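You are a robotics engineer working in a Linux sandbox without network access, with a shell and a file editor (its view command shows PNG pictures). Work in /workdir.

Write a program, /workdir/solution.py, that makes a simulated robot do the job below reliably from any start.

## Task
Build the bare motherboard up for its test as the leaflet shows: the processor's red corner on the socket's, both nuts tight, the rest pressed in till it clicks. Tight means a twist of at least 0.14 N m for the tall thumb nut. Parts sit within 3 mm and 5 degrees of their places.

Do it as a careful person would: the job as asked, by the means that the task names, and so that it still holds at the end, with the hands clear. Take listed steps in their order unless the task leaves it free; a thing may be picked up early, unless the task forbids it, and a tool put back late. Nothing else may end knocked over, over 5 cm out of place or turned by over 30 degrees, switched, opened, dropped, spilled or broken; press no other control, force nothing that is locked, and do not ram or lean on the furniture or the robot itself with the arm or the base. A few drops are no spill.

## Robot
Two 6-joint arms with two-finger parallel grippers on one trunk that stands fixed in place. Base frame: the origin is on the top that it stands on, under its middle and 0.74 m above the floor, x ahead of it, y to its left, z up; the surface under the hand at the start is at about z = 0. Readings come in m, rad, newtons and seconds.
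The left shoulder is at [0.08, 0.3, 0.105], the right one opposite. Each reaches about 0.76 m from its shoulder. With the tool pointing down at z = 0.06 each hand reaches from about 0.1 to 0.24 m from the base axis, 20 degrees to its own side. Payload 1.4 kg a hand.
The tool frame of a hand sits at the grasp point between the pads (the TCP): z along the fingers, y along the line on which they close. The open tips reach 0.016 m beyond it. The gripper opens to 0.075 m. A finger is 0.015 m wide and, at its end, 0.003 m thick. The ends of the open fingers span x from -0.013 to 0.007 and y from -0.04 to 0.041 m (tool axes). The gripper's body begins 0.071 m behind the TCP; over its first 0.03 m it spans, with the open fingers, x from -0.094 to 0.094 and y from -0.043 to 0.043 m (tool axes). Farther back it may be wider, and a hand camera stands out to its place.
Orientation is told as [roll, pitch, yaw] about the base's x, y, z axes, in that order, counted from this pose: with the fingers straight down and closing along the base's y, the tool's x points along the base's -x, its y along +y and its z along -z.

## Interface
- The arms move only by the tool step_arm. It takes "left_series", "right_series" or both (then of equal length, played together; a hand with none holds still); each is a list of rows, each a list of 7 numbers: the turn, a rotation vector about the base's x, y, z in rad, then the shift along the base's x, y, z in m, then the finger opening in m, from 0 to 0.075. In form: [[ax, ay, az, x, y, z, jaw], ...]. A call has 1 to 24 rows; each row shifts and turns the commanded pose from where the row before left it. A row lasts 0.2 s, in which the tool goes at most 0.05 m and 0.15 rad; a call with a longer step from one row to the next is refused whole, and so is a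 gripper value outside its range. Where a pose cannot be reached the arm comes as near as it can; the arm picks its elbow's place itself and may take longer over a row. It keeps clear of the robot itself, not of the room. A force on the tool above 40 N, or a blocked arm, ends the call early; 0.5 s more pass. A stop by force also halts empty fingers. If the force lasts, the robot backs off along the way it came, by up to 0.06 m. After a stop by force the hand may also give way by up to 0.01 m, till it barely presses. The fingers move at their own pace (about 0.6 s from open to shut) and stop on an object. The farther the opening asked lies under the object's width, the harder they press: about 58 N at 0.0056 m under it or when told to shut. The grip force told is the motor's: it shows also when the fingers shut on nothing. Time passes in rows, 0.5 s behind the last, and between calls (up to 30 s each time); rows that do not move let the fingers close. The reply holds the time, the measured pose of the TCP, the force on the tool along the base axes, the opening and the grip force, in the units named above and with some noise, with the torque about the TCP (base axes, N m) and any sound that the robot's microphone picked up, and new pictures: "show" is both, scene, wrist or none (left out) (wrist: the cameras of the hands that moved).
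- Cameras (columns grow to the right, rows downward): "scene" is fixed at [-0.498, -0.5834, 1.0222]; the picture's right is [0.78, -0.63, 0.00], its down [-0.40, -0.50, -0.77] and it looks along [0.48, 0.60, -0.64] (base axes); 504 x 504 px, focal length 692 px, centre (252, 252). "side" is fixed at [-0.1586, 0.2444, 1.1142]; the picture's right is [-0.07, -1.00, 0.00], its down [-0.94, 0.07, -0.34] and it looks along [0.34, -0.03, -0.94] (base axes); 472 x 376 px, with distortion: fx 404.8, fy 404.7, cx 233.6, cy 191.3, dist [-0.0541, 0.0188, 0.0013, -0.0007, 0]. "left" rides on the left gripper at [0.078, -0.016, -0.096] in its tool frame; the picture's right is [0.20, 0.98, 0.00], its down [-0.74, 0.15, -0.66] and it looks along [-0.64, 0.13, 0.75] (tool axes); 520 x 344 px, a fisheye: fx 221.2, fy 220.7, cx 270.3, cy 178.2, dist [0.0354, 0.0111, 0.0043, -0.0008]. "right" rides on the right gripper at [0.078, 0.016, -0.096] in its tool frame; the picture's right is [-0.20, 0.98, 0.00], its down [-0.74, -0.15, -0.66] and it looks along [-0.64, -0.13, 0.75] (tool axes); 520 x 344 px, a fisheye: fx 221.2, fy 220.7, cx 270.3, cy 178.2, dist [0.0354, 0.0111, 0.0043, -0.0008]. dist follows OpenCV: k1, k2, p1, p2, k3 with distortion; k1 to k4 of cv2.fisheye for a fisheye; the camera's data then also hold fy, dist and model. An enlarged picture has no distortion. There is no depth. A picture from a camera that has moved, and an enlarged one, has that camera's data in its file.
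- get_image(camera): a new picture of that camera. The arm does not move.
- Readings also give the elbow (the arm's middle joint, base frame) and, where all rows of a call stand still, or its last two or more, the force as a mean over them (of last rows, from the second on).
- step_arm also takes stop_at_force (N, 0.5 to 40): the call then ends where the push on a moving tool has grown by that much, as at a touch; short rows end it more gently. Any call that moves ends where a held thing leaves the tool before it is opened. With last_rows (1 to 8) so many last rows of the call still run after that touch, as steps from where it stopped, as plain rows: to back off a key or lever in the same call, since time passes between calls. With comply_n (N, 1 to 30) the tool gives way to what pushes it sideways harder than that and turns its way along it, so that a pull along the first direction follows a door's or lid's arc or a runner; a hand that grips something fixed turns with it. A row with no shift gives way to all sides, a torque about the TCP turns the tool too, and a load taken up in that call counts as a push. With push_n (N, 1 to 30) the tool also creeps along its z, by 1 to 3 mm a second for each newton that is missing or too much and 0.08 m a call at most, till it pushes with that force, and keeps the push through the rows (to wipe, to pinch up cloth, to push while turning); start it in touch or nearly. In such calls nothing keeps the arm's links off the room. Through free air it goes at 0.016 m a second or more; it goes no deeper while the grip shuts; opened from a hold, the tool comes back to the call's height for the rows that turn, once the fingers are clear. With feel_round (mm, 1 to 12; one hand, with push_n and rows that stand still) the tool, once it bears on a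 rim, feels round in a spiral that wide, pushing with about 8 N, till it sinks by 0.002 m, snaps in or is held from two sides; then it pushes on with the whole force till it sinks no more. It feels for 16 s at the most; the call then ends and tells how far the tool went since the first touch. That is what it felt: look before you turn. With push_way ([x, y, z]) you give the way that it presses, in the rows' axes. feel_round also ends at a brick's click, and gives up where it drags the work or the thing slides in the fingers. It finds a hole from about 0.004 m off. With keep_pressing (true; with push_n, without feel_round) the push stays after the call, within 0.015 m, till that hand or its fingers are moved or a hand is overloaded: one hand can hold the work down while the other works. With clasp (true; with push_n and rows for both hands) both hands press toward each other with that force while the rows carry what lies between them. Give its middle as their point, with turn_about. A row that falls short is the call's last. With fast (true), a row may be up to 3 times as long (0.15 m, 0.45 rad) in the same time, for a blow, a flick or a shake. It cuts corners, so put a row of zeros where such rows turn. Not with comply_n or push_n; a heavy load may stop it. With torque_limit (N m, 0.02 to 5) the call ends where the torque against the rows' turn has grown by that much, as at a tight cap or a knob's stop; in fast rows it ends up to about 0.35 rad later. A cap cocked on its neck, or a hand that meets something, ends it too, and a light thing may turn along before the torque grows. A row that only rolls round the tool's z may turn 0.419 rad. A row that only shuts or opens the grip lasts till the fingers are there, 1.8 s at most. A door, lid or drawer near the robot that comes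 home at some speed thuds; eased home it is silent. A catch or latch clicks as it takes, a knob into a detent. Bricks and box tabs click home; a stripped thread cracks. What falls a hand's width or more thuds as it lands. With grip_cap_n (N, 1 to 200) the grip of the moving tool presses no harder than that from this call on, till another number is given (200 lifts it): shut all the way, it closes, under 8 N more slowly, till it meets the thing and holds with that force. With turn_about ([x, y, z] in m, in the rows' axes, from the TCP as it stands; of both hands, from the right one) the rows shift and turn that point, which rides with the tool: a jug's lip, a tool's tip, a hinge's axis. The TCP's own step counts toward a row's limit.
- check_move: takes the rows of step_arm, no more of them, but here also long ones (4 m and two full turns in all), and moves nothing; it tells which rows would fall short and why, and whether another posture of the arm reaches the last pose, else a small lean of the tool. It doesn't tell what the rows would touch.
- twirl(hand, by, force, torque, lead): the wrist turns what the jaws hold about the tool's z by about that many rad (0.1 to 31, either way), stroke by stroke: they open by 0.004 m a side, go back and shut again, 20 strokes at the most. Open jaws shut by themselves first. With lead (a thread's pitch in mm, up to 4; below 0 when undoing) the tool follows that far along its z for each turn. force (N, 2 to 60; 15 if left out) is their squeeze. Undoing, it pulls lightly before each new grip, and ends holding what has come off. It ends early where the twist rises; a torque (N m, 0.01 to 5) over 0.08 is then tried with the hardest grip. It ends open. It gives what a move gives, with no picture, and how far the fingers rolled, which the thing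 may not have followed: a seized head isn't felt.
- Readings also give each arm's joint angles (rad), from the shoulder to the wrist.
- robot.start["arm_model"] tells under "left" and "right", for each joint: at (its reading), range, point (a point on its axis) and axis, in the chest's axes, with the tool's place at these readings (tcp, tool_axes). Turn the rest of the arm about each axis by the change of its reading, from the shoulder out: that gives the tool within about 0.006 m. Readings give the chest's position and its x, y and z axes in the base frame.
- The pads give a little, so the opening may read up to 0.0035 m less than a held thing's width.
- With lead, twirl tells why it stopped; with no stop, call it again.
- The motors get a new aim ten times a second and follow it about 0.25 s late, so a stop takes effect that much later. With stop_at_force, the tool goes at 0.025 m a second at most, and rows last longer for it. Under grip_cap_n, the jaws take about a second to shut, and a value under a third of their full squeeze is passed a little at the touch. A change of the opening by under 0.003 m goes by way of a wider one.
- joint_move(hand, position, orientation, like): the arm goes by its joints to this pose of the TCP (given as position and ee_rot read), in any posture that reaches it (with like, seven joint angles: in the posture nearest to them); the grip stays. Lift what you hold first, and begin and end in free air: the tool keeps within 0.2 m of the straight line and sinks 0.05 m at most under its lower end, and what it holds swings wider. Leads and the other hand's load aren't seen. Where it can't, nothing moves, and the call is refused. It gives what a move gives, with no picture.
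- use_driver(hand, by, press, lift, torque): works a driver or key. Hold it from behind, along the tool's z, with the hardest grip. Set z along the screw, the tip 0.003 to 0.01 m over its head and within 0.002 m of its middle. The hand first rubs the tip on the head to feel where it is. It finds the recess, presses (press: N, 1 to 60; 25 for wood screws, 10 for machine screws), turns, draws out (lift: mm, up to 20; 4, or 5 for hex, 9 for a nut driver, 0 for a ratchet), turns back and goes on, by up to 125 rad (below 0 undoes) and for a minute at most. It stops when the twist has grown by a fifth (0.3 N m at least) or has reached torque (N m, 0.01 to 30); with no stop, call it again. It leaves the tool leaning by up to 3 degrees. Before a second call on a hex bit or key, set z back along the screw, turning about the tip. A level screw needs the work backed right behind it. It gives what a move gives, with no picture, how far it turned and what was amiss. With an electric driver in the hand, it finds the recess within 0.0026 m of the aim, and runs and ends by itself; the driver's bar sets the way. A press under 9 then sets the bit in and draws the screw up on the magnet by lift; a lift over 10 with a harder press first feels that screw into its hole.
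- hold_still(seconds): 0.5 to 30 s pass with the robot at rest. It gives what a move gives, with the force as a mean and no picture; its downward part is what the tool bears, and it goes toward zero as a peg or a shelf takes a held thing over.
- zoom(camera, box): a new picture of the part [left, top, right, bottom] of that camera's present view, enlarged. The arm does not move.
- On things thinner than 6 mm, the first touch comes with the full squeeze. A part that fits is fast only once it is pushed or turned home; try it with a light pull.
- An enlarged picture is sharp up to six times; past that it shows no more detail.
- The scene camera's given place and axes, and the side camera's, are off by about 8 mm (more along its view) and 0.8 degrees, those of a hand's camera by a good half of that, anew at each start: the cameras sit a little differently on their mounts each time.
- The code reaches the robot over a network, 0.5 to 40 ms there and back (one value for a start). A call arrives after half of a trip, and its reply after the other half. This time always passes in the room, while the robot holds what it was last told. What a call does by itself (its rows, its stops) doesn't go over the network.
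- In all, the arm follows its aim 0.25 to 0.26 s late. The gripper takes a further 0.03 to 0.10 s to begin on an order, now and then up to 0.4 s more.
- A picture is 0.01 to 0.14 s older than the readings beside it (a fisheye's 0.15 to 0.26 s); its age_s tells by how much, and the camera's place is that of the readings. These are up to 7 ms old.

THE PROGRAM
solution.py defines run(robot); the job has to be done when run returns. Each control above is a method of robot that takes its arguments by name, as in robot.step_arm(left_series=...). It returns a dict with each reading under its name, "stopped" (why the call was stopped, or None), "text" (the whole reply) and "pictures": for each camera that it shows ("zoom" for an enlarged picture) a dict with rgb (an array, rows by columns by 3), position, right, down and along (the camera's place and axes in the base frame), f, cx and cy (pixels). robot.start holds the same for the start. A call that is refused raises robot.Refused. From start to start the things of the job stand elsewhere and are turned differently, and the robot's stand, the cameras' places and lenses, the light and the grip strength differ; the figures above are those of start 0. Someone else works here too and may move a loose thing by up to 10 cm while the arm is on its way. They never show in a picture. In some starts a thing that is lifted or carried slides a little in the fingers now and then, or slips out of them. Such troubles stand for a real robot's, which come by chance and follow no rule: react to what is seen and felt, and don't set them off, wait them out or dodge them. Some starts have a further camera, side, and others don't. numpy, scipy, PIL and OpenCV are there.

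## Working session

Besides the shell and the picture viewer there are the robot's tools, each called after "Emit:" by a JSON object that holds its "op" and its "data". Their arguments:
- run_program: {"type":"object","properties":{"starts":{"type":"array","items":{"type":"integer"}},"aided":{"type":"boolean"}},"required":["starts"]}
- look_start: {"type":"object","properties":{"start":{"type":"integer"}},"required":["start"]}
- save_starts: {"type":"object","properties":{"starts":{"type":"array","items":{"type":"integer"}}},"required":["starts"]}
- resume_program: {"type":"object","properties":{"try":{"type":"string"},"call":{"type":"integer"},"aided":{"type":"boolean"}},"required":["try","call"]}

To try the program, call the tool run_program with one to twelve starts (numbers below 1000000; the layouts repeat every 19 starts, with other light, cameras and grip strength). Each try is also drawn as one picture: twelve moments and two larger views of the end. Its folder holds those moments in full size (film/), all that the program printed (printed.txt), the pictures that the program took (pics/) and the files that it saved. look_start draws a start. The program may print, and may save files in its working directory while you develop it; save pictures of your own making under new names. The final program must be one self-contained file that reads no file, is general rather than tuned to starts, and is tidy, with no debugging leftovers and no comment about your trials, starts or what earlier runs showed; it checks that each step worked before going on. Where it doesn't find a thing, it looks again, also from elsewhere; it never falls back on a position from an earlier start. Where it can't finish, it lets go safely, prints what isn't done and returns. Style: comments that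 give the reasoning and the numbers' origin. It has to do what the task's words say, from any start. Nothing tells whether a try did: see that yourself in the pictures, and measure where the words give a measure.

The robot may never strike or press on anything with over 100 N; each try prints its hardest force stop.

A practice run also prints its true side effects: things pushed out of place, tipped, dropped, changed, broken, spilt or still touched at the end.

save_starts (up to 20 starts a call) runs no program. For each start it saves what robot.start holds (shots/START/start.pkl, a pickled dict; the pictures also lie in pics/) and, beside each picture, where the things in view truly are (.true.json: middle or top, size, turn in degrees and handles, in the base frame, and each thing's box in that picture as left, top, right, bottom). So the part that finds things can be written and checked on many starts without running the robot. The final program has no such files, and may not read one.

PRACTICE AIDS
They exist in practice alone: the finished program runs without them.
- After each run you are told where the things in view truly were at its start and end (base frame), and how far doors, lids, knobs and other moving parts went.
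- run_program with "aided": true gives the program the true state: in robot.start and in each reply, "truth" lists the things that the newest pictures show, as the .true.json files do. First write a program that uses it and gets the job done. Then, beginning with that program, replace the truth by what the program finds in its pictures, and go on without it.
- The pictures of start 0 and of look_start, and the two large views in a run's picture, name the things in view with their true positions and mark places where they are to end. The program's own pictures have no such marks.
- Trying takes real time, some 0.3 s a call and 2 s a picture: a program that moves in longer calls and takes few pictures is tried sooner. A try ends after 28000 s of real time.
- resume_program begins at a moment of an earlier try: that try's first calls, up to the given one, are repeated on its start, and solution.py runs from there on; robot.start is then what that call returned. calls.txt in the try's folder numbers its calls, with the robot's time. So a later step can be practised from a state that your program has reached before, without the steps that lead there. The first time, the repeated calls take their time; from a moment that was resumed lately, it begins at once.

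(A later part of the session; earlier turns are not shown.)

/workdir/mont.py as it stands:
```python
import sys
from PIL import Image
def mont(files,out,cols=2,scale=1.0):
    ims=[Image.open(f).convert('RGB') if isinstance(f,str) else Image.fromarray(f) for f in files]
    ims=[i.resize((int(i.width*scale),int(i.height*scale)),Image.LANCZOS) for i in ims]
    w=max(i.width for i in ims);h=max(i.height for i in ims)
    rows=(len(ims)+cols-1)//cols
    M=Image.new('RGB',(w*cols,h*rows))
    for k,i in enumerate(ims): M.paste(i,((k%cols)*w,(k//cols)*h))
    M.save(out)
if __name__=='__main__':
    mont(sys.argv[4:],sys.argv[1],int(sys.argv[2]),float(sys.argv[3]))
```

View /tmp/a.png

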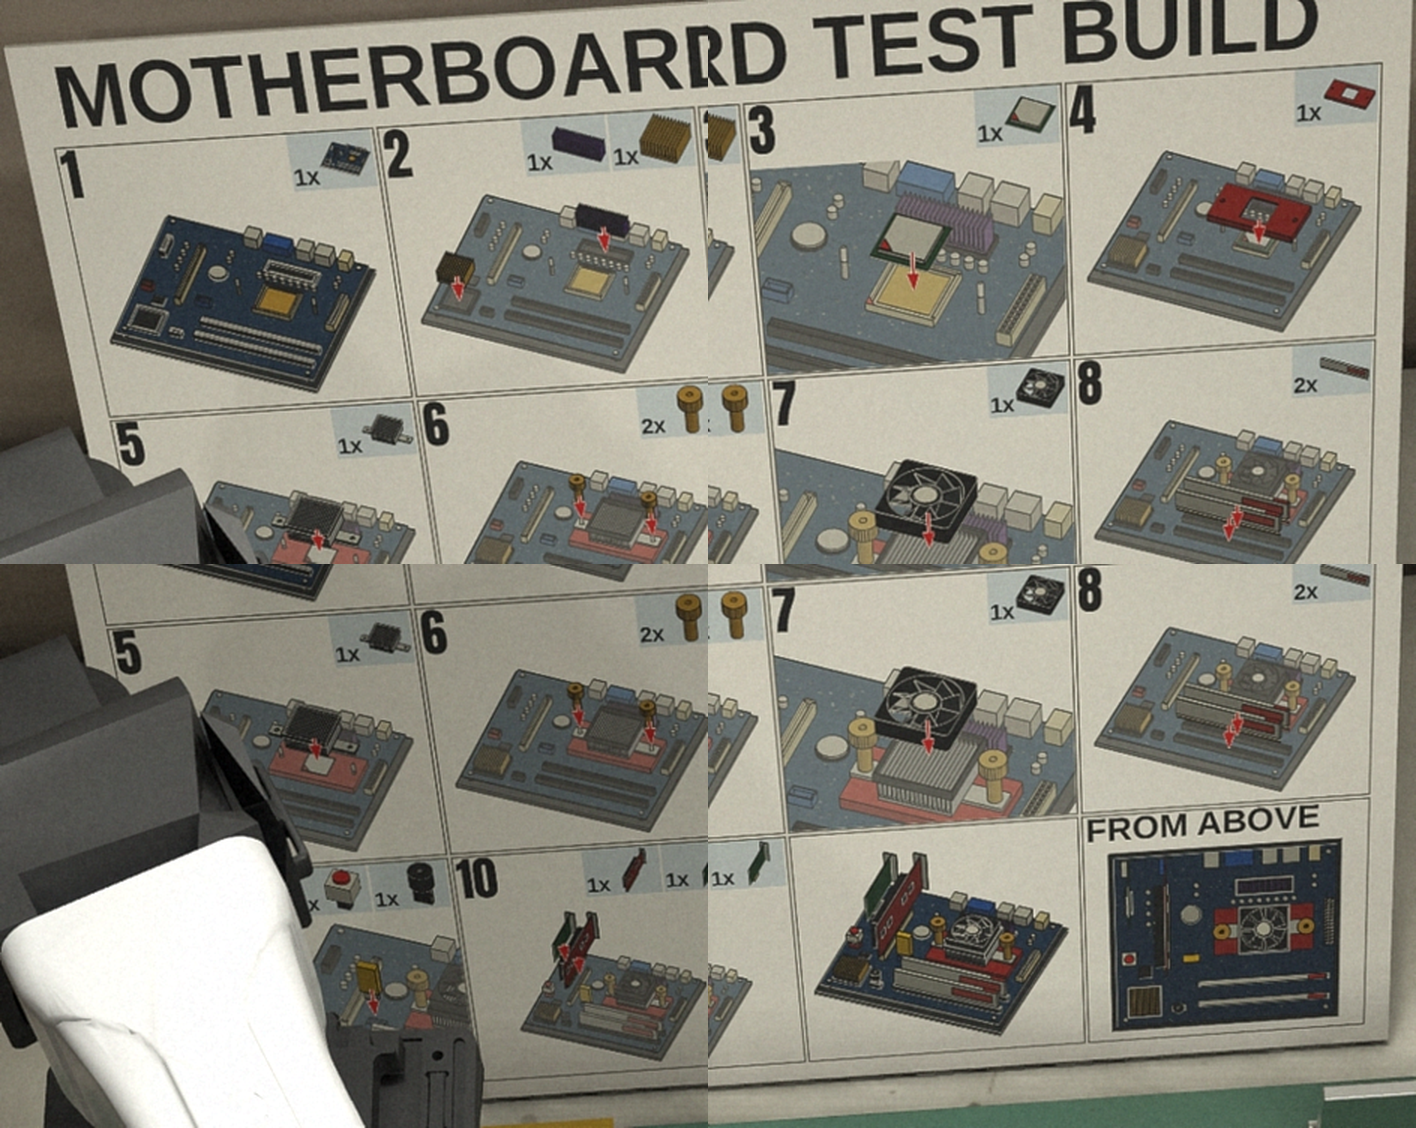

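View /tmp/b.png

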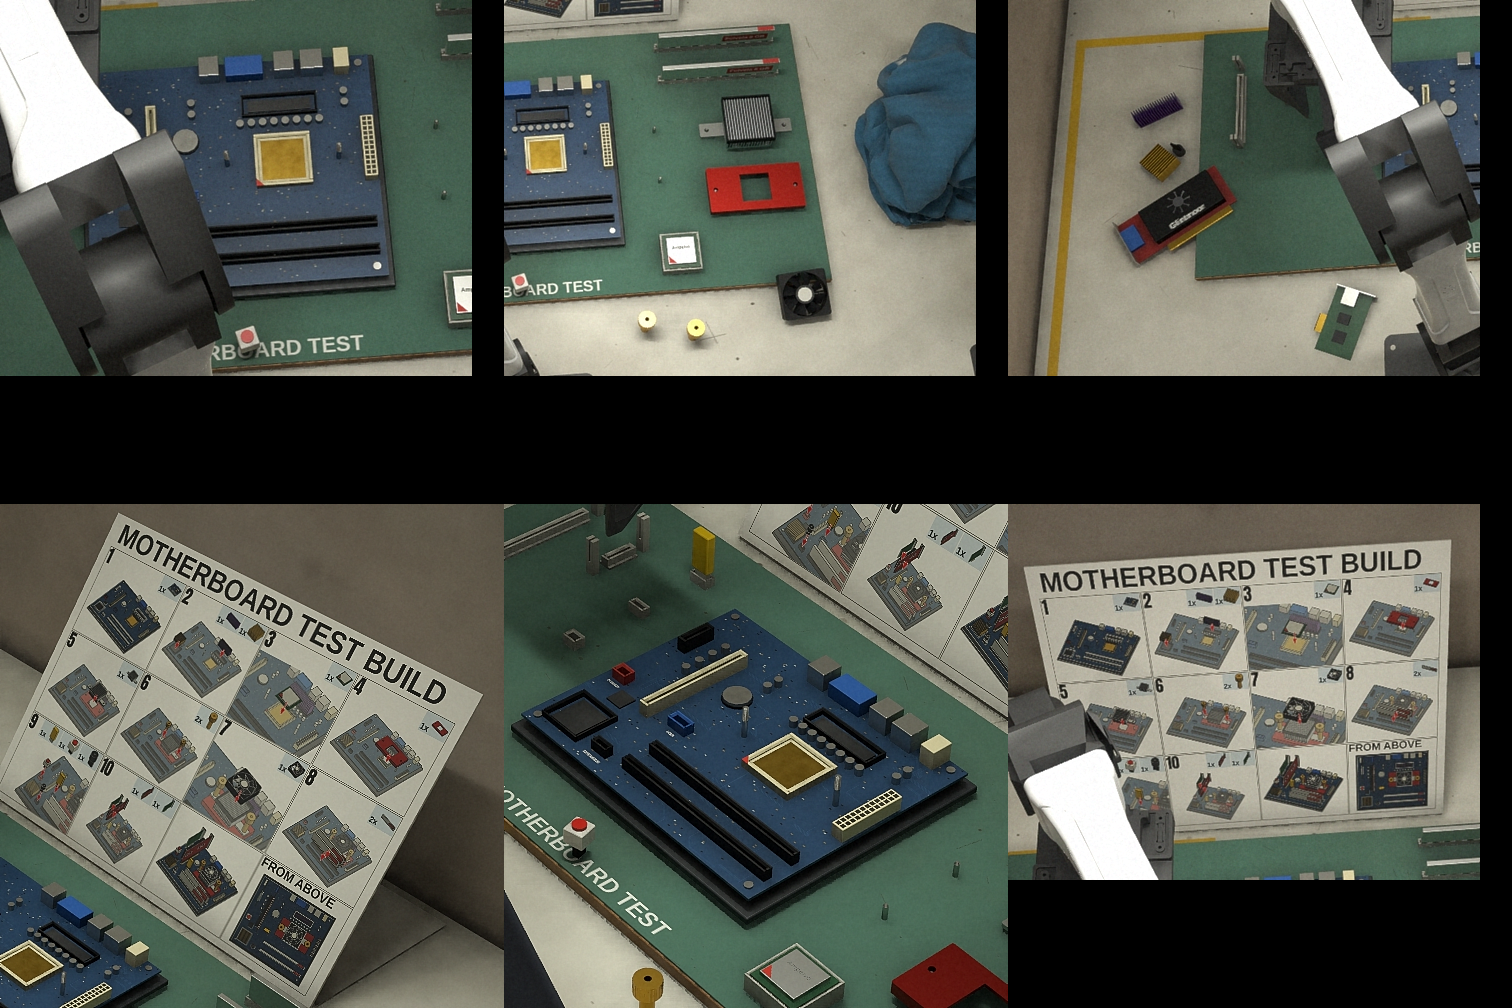

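```bash
cd /workdir && cat > show_truth.py <<'E'
import json,glob,pickle,sys
import numpy as np
from collections import defaultdict
def truth(s):
    th={}
    for f in glob.glob(f'shots/{s}/pics/*.true.json'):
        for t in json.load(open(f))['things']:
            th[(t['name'],tuple(t['centre']))]=t
    return list(th.values())
if __name__=='__main__':
    short={'test processor':'cpu','socket frame':'frm','heat sink cooler':'cool','tall thumb nut':'nut','clip-on fan':'fan','silver memory stick':'mem','graphics card':'gfx','network card':'net','square heat sink':'sq','long heat sink':'lng','boot stick':'boot','buzzer':'buz','start button plug':'btn'}
    for group in (['cpu','frm','cool','mem','boot'],['nut','fan','sq','lng'],['gfx','net','buz','btn']):
        print(group,'(mm rel. to board centre; x,y,z,yaw,tilt)')
        for s in range(19):
            T=truth(s)
            c=[t for t in T if t['name']=='test processor'][0]['centre']
            b=np.array([c[0]+.115,c[1]+.178,0])
            out=f'{s} B({b[0]*1000:.0f},{b[1]*1000:.0f}) '
            for g in group:
                for t in T:
                    if short.get(t['name'])==g:
                        p=(np.array(t['centre'])-b)*1000
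                        out+=f"{g}[{p[0]:.0f} {p[1]:.0f} {p[2]:.0f} {t['yaw']:.0f} {t['tilt']}] "
            print(out)
E
python3 show_truth.py
```

```text
['cpu', 'frm', 'cool', 'mem', 'boot'] (mm rel. to board centre; x,y,z,yaw,tilt)
0 B(330,275) cpu[-115 -178 27 -90 0] frm[-47 -268 23 -90 0] cool[30 -268 28 -90 0] mem[139 -245 31 -90 3] mem[97 -245 31 -90 3] boot[115 172 35 -90 0] 
1 B(330,75) cpu[-115 -178 27 -90 0] frm[-47 -268 23 -90 0] cool[30 -268 28 -90 0] mem[139 -245 31 -90 3] mem[97 -245 31 -90 3] boot[115 172 35 -90 0] 
2 B(330,75) cpu[-115 -178 27 -90 0] frm[-47 -268 23 -90 0] cool[30 -268 28 -90 0] mem[139 -245 31 -90 3] mem[97 -245 31 -90 3] boot[115 172 35 -90 0] 
3 B(330,75) cpu[-115 -178 27 -90 0] frm[-47 -268 23 -90 0] cool[-178 -273 19 109 10] mem[139 -245 31 -90 3] mem[97 -245 31 -90 3] boot[115 172 35 -90 0] 
4 B(330,175) cpu[-115 -178 27 -90 0] frm[-47 -268 23 -90 0] cool[-183 -308 16 -88 0] mem[139 -245 31 -90 3] mem[97 -245 31 -90 3] boot[115 172 35 -90 0] 
5 B(330,75) cpu[-115 -178 27 -90 0] frm[-47 -268 23 -90 0] cool[211 -300 16 -107 0] mem[139 -245 31 -90 3] mem[97 -245 31 -90 3] boot[115 172 35 -90 0] 
6 B(330,75) cpu[-115 -178 27 -90 0] frm[-47 -268 23 -90 0] cool[30 -268 28 -90 0] mem[139 -245 31 -90 3] mem[97 -245 31 -90 3] boot[115 172 35 -90 0] 
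7 B(280,-75) cpu[-115 -178 27 -90 0] frm[-47 -268 23 -90 0] cool[30 -268 28 -90 0] mem[139 -245 31 -90 3] mem[97 -245 31 -90 3] boot[115 172 35 -90 0] 
8 B(330,75) cpu[-115 -178 27 -90 0] frm[-47 -268 23 -90 0] cool[30 -268 28 -90 0] mem[139 -245 31 -90 3] mem[97 -245 31 -90 3] boot[115 172 35 -90 0] 
9 B(330,275) cpu[-115 -178 27 -90 0] frm[-47 -268 23 -90 0] cool[30 -268 28 -90 0] mem[139 -245 31 -90 3] mem[97 -245 31 -90 3] boot[115 172 35 -90 0] 
10 B(330,275) cpu[-115 -178 27 -90 0] frm[-47 -268 23 -90 0] cool[30 -268 28 -90 0] mem[139 -245 31 -90 3] mem[97 -245 31 -90 3] boot[115 172 35 -90 0] 
11 B(330,-25) cpu[-115 -178 27 -90 0] frm[-47 -268 23 -90 0] cool[30 -268 28 -90 0] mem[139 -245 31 -90 3] mem[97 -245 31 -90 3] boot[115 172 35 -90 0] 
12 B(330,125) cpu[-115 -178 27 -90 0] frm[-47 -268 23 -90 0] cool[30 -268 28 -90 0] mem[139 -245 31 -90 3] mem[97 -245 31 -90 3] boot[115 172 35 -90 0] 
13 B(330,-25) cpu[-115 -178 27 -90 0] frm[-47 -268 23 -90 0] cool[30 -268 28 -90 0] mem[139 -245 31 -90 3] mem[97 -245 31 -90 3] boot[115 172 35 -90 0] 
14 B(330,175) cpu[-115 -178 27 -90 0] frm[-47 -268 23 -90 0] cool[30 -268 28 -90 0] mem[139 -245 31 -90 3] mem[97 -245 31 -90 3] boot[115 172 35 -90 0] 
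15 B(330,175) cpu[-115 -178 27 -90 0] frm[-47 -268 23 -90 0] cool[-205 -283 16 -62 0] mem[139 -245 31 -90 3] mem[97 -245 31 -90 3] boot[115 172 35 -90 0] 
16 B(330,-25) cpu[-115 -178 27 -90 0] frm[-47 -268 23 -90 0] cool[30 -268 28 -90 0] mem[139 -245 31 -90 3] mem[97 -245 31 -90 3] boot[115 172 35 -90 0] 
17 B(330,125) cpu[-115 -178 27 -90 0] frm[-47 -268 23 -90 0] cool[30 -268 28 -90 0] mem[139 -245 31 -90 3] mem[97 -245 31 -90 3] boot[115 172 35 -90 0] 
18 B(330,75) cpu[-115 -178 27 -90 0] frm[-47 -268 23 -90 0] cool[30 -268 28 -90 0] mem[139 -245 31 -90 3] mem[97 -245 31 -90 3] boot[115 172 35 -90 0] 
['nut', 'fan', 'sq', 'lng'] (mm rel. to board centre; x,y,z,yaw,tilt)
0 B(330,275) nut[-191 -133 19 41 0] nut[-204 -183 19 -109 0] fan[-170 -305 15 94 17] sq[-6 387 9 48 0] lng[63 393 11 114 0] 
1 B(330,75) nut[-180 12 19 -119 0] nut[-170 -232 19 -167 0] fan[-173 -344 15 171 16] sq[-4 352 15 82 27] lng[-46 288 23 -17 0] 
2 B(330,75) nut[-174 -300 19 145 0] nut[-238 101 7 80 82] fan[-182 -179 14 -143 11] sq[-52 241 21 0 0] lng[-148 307 23 98 0] 
3 B(330,75) nut[-160 18 19 -115 0] nut[-165 -79 19 -145 0] fan[202 -264 8 -134 0] sq[-175 84 16 -4 90] lng[-175 146 18 171 15] 
4 B(330,175) nut[27 -367 19 -128 0] nut[-181 -99 19 -130 0] fan[-186 -189 14 144 11] sq[-164 325 17 -140 25] lng[-81 375 11 -165 0] 
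5 B(330,75) nut[147 -119 31 124 0] nut[44 -275 31 -161 0] fan[-177 -213 15 -50 12] sq[-136 30 21 -13 0] lng[-178 261 11 57 0] 
6 B(330,75) nut[30 -345 19 69 0] nut[-47 158 31 134 0] fan[-130 -312 20 -14 0] sq[-140 219 21 144 0] lng[145 106 23 74 0] 
7 B(280,-75) nut[-187 -86 19 119 0] nut[-132 -67 31 14 0] fan[110 -349 16 89 22] sq[-28 179 21 60 0] lng[-118 179 23 -143 0] 
8 B(330,75) nut[-9 -350 19 36 0] nut[-144 -7 31 -110 0] fan[-144 -355 16 162 15] sq[-190 219 9 104 0] lng[21 348 21 -97 21] 
9 B(330,275) nut[-150 -98 31 50 0] nut[-142 -247 31 -28 0] fan[-139 -319 20 -175 0] sq[-134 33 21 -168 0] lng[-22 364 17 94 14] 
10 B(330,275) nut[-171 -326 19 123 0] nut[-143 -106 31 32 0] fan[-196 -201 8 -133 0] sq[124 347 18 -129 28] lng[55 325 23 -51 0] 
11 B(330,-25) nut[157 -14 31 47 0] nut[63 -146 31 -40 0] fan[-173 -128 15 121 13] sq[193 251 9 38 0] lng[-169 253 11 -77 0] 
12 B(330,125) nut[-124 -346 19 88 0] nut[176 -301 19 131 0] fan[-186 -233 14 -114 11] sq[-153 358 15 124 27] lng[-181 223 17 7 14] 
13 B(330,-25) nut[-174 -22 19 88 0] nut[176 -294 19 174 0] fan[-184 -317 8 -172 0] sq[-169 293 15 177 27] lng[-187 122 11 -20 0] 
14 B(330,175) nut[-214 -203 19 18 0] nut[-153 -109 31 10 0] fan[-148 -304 20 -132 0] sq[-18 313 21 16 0] lng[-9 381 11 -88 0] 
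15 B(330,175) nut[59 -239 31 168 0] nut[-12 -152 31 -166 0] fan[-207 -163 8 37 0] sq[130 252 21 155 0] lng[-164 69 20 -166 21] 
16 B(330,-25) nut[150 117 31 -176 0] nut[-170 -54 19 95 0] fan[-120 -356 15 -109 15] sq[-146 -2 21 -67 0] lng[-134 103 23 -115 0] 
17 B(330,125) nut[-208 -195 19 -123 0] nut[123 -153 31 -162 0] fan[-181 -291 14 -104 12] sq[-51 202 21 25 0] lng[-193 168 11 77 0] 
18 B(330,75) nut[204 -298 19 106 0] nut[-195 61 19 1 0] fan[-200 -159 8 -90 0] sq[-144 331 21 -168 0] lng[-179 15 17 -9 14] 
['gfx', 'net', 'buz', 'btn'] (mm rel. to board centre; x,y,z,yaw,tilt)
0 B(330,275) gfx[-76 362 14 -90 91] net[-217 171 4 -22 90] buz[10 366 12 65 180] btn[-139 -3 25 15 0] 
1 B(330,75) gfx[137 41 18 89 90] net[120 334 14 -90 95] buz[68 -158 24 163 0] btn[-215 163 13 113 0] 
2 B(330,75) gfx[68 398 10 -120 90] net[135 69 17 -180 89] buz[-163 -57 12 41 0] btn[-70 332 25 94 0] 
3 B(330,75) gfx[-3 387 10 -54 90] net[148 19 16 90 90] buz[-90 258 24 -102 0] btn[40 239 25 171 0] 
4 B(330,175) gfx[-116 202 18 0 88] net[1 387 4 -65 90] buz[-144 66 24 85 0] btn[-78 305 25 -122 0] 
5 B(330,75) gfx[-82 222 18 30 90] net[-116 390 5 -135 90] buz[-78 160 24 11 0] btn[96 222 25 -1 0] 
6 B(330,75) gfx[66 370 18 90 86] net[-163 42 14 20 81] buz[-17 373 12 -179 0] btn[-144 -50 25 12 0] 
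7 B(280,-75) gfx[20 336 22 106 90] net[140 -81 16 -106 90] buz[-104 297 24 -159 0] btn[150 193 25 10 0] 
8 B(330,75) gfx[-12 212 23 -161 98] net[167 274 16 162 107] buz[-146 350 12 150 0] btn[-161 -70 13 131 0] 
9 B(330,275) gfx[-160 278 14 0 90] net[-183 165 5 -98 90] buz[-189 55 12 -18 0] btn[162 195 25 90 0] 
10 B(330,275) gfx[-133 428 10 -69 90] net[-173 270 13 -149 90] btn[-49 143 25 74 0] 
11 B(330,-25) gfx[12 378 12 -103 90] net[-127 377 5 -169 90] buz[19 -142 24 -2 0] btn[103 372 13 144 0] 
12 B(330,125) gfx[-26 355 19 90 78] net[118 297 36 -133 32] buz[77 213 18 -85 90] btn[-53 158 25 -136 0] 
13 B(330,-25) gfx[129 366 18 90 85] net[25 258 18 37 92] buz[-123 334 24 -127 0] btn[-61 161 25 -153 0] 
14 B(330,175) gfx[104 355 14 -90 93] net[-175 302 13 -162 90] buz[51 267 24 -23 0] btn[-16 214 25 81 0] 
15 B(330,175) gfx[-162 218 17 -12 104] net[124 75 20 142 99] buz[19 359 12 -40 0] btn[-176 329 13 166 0] 
16 B(330,-25) gfx[-165 294 18 180 62] net[81 343 32 121 0] buz[22 372 12 5 0] btn[161 24 25 170 0] 
17 B(330,125) gfx[-76 334 22 92 90] net[94 362 10 -72 73] buz[-149 -89 24 -98 0] btn[90 195 25 -76 0] 
18 B(330,75) gfx[101 369 12 -116 90] net[-107 371 11 -94 75] buz[-151 147 24 -95 0] btn[145 -91 25 -160 0] 
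```

```bash
cd /workdir && python3 mont.py /tmp/a.png 4 0.9 $(for i in 1 2 3 4 5 6 7 8 9 10 11 12; do echo shots/$i/pics/000_scene.png; done)
```

```text
(no output)
```

View /tmp/a.png

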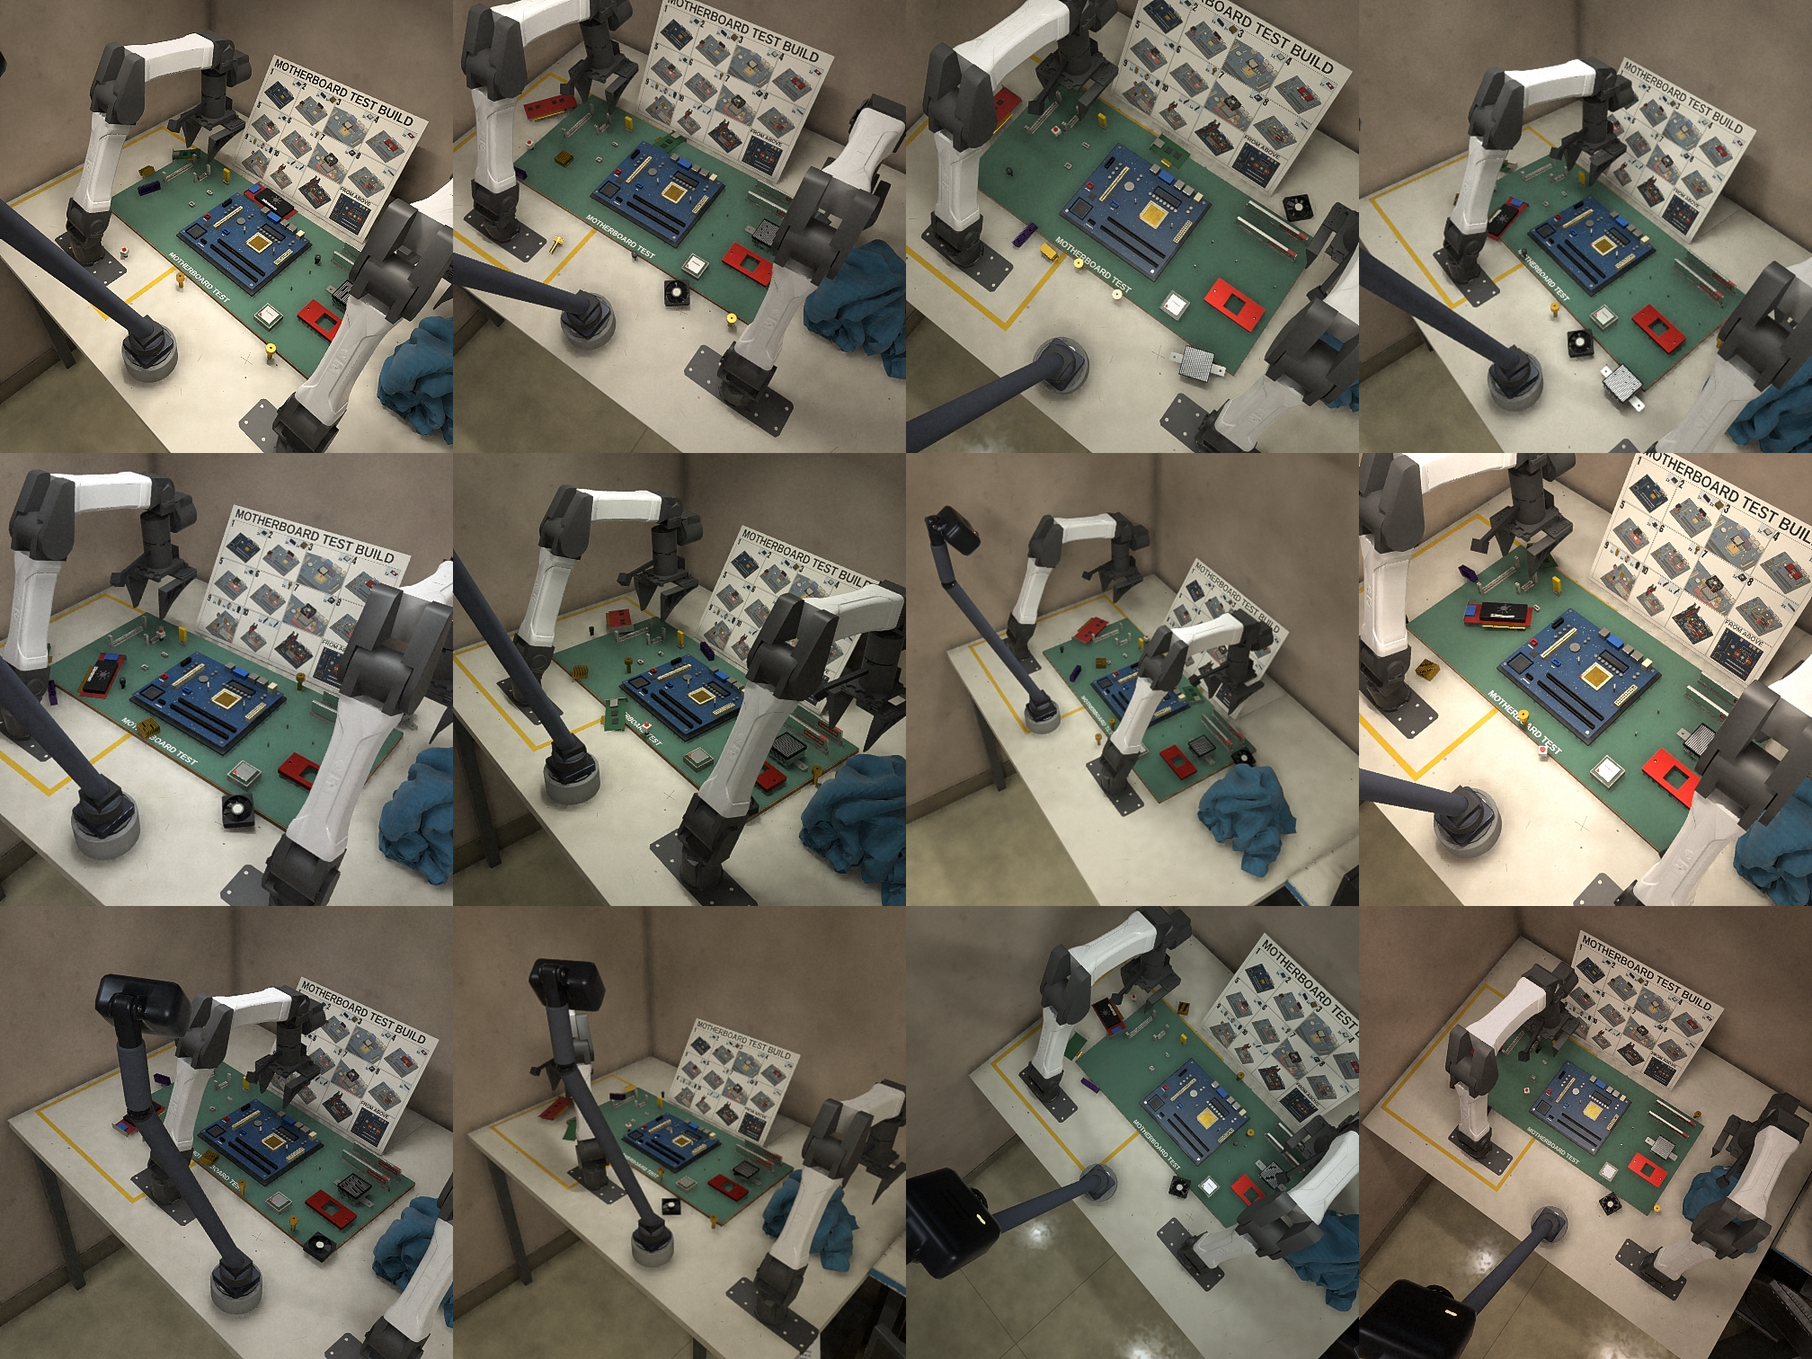

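```bash
cd /workdir && python3 -c "
from show_truth import *
for s in (0,19):
    print([(t['name'][:8],t['centre'],t['yaw'],t['tilt']) for t in truth(s) if t['name'] in ('buzzer','graphics card','clip-on fan','tall thumb nut')])
for s in range(19):
    for t in truth(s):
        if 'leaflet' in t['name']: print(s,t)
        if 'shirt' in t['name']: print(s,t.get('centre'),t.get('size'),t.get('foot_top_z'))
"
cat > solution.py <<'E'
import numpy as np, time, os
def run(robot):
    print('wall',time.time(), os.cpu_count(), os.getcwd(), os.listdir('.'))
    print(robot.start.get('truth')[:2] if isinstance(robot.start.get('truth'),list) else robot.start.get('truth'))
    def T(f,**k):
        t=time.time(); r=f(**k); print('  wall %.2f'%(time.time()-t), r.get('time_s'), r.get('left_position'), r.get('left_ee_rot'), r.get('left_force'), 'truth' in r and len(r['truth'])); return r
    for i in range(2):
        T(robot.step_arm,left_series=[[0,0,0,-0.002,-0.004,0.001,0.075]]*24)
        T(robot.step_arm,left_series=[[0,0,0,0.002,0.004,-0.001,0.075]]*24)
    for i in range(6):
        T(robot.step_arm,left_series=[[0,0,0,0,-0.001,0,0.075]])
    for i in range(6):
        T(robot.step_arm,left_series=[[0,0,0,0,0,0.001,0.075]])
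    for i in range(6):
        T(robot.step_arm,left_series=[[0,0,0,-0.001,0,0,0.075]])
    r=T(robot.hold_still,seconds=2)
    print(r['text'])
    r=T(robot.get_image,camera='left')
    print(r.keys(), r['text'])
    r=T(robot.zoom,camera='left',box=[150,50,400,215])
    print({k:(v if k!='rgb' else v.shape) for k,v in r['pictures']['zoom'].items()},r['text'])
    r=T(robot.zoom,camera='left',box=[0,0,520,344])
    print({k:(v if k!='rgb' else v.shape) for k,v in r['pictures']['zoom'].items()},r['text'])
    r=T(robot.zoom,camera='left',box=[20,20,150,106])
    print({k:(v if k!='rgb' else v.shape) for k,v in r['pictures']['zoom'].items()},r['text'])
    r=T(robot.zoom,camera='scene',box=[100,50,300,250])
    r=T(robot.check_move,left_series=[[0,0,0,0,0,0.2,0.075]])
    print(r)
    print('wall',time.time())
E
```

```text
[('tall thu', [0.139, 0.142, 0.019], 41.0, 0), ('tall thu', [0.126, 0.092, 0.019], -109.0, 0), ('clip-on ', [0.16, -0.03, 0.015], 94.0, 17), ('graphics', [0.254, 0.637, 0.014], -90.0, 91), ('buzzer', [0.34, 0.641, 0.012], 65.0, 180)]
[('tall thu', [0.139, 0.142, 0.019], 41.0, 0), ('tall thu', [0.126, 0.092, 0.019], -109.0, 0), ('clip-on ', [0.16, -0.03, 0.015], 94.0, 17), ('graphics', [0.254, 0.637, 0.014], -90.0, 91), ('buzzer', [0.34, 0.641, 0.012], 65.0, 180)]
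1 [0.327, -0.415, 0.044] None None
2 [0.327, -0.415, 0.044] None None
3 [0.327, -0.415, 0.044] None None
4 [0.344, -0.326, 0.041] None None
5 [0.327, -0.415, 0.044] None None
6 [0.327, -0.415, 0.044] None None
7 {'name': 'motherboard leaflet', 'centre': [0.561, -0.084, 0.133], 'size': [0.42, 0.193, 0.265], 'yaw': -90.0, 'tilt': 0, 'foot_top_z': [0.0, 0.265], 'box': [4, 112, 185, 428]}
8 [0.327, -0.415, 0.044] None None
10 [0.327, -0.215, 0.044] None None
11 [0.327, -0.515, 0.044] None None
12 [0.327, -0.367, 0.043] None None
13 [0.327, -0.515, 0.044] None None
14 [0.342, -0.323, 0.041] None None
15 [0.34, -0.324, 0.041] None None
16 [0.327, -0.515, 0.044] None None
17 [0.327, -0.365, 0.042] None None
18 [0.327, -0.415, 0.044] None None
```

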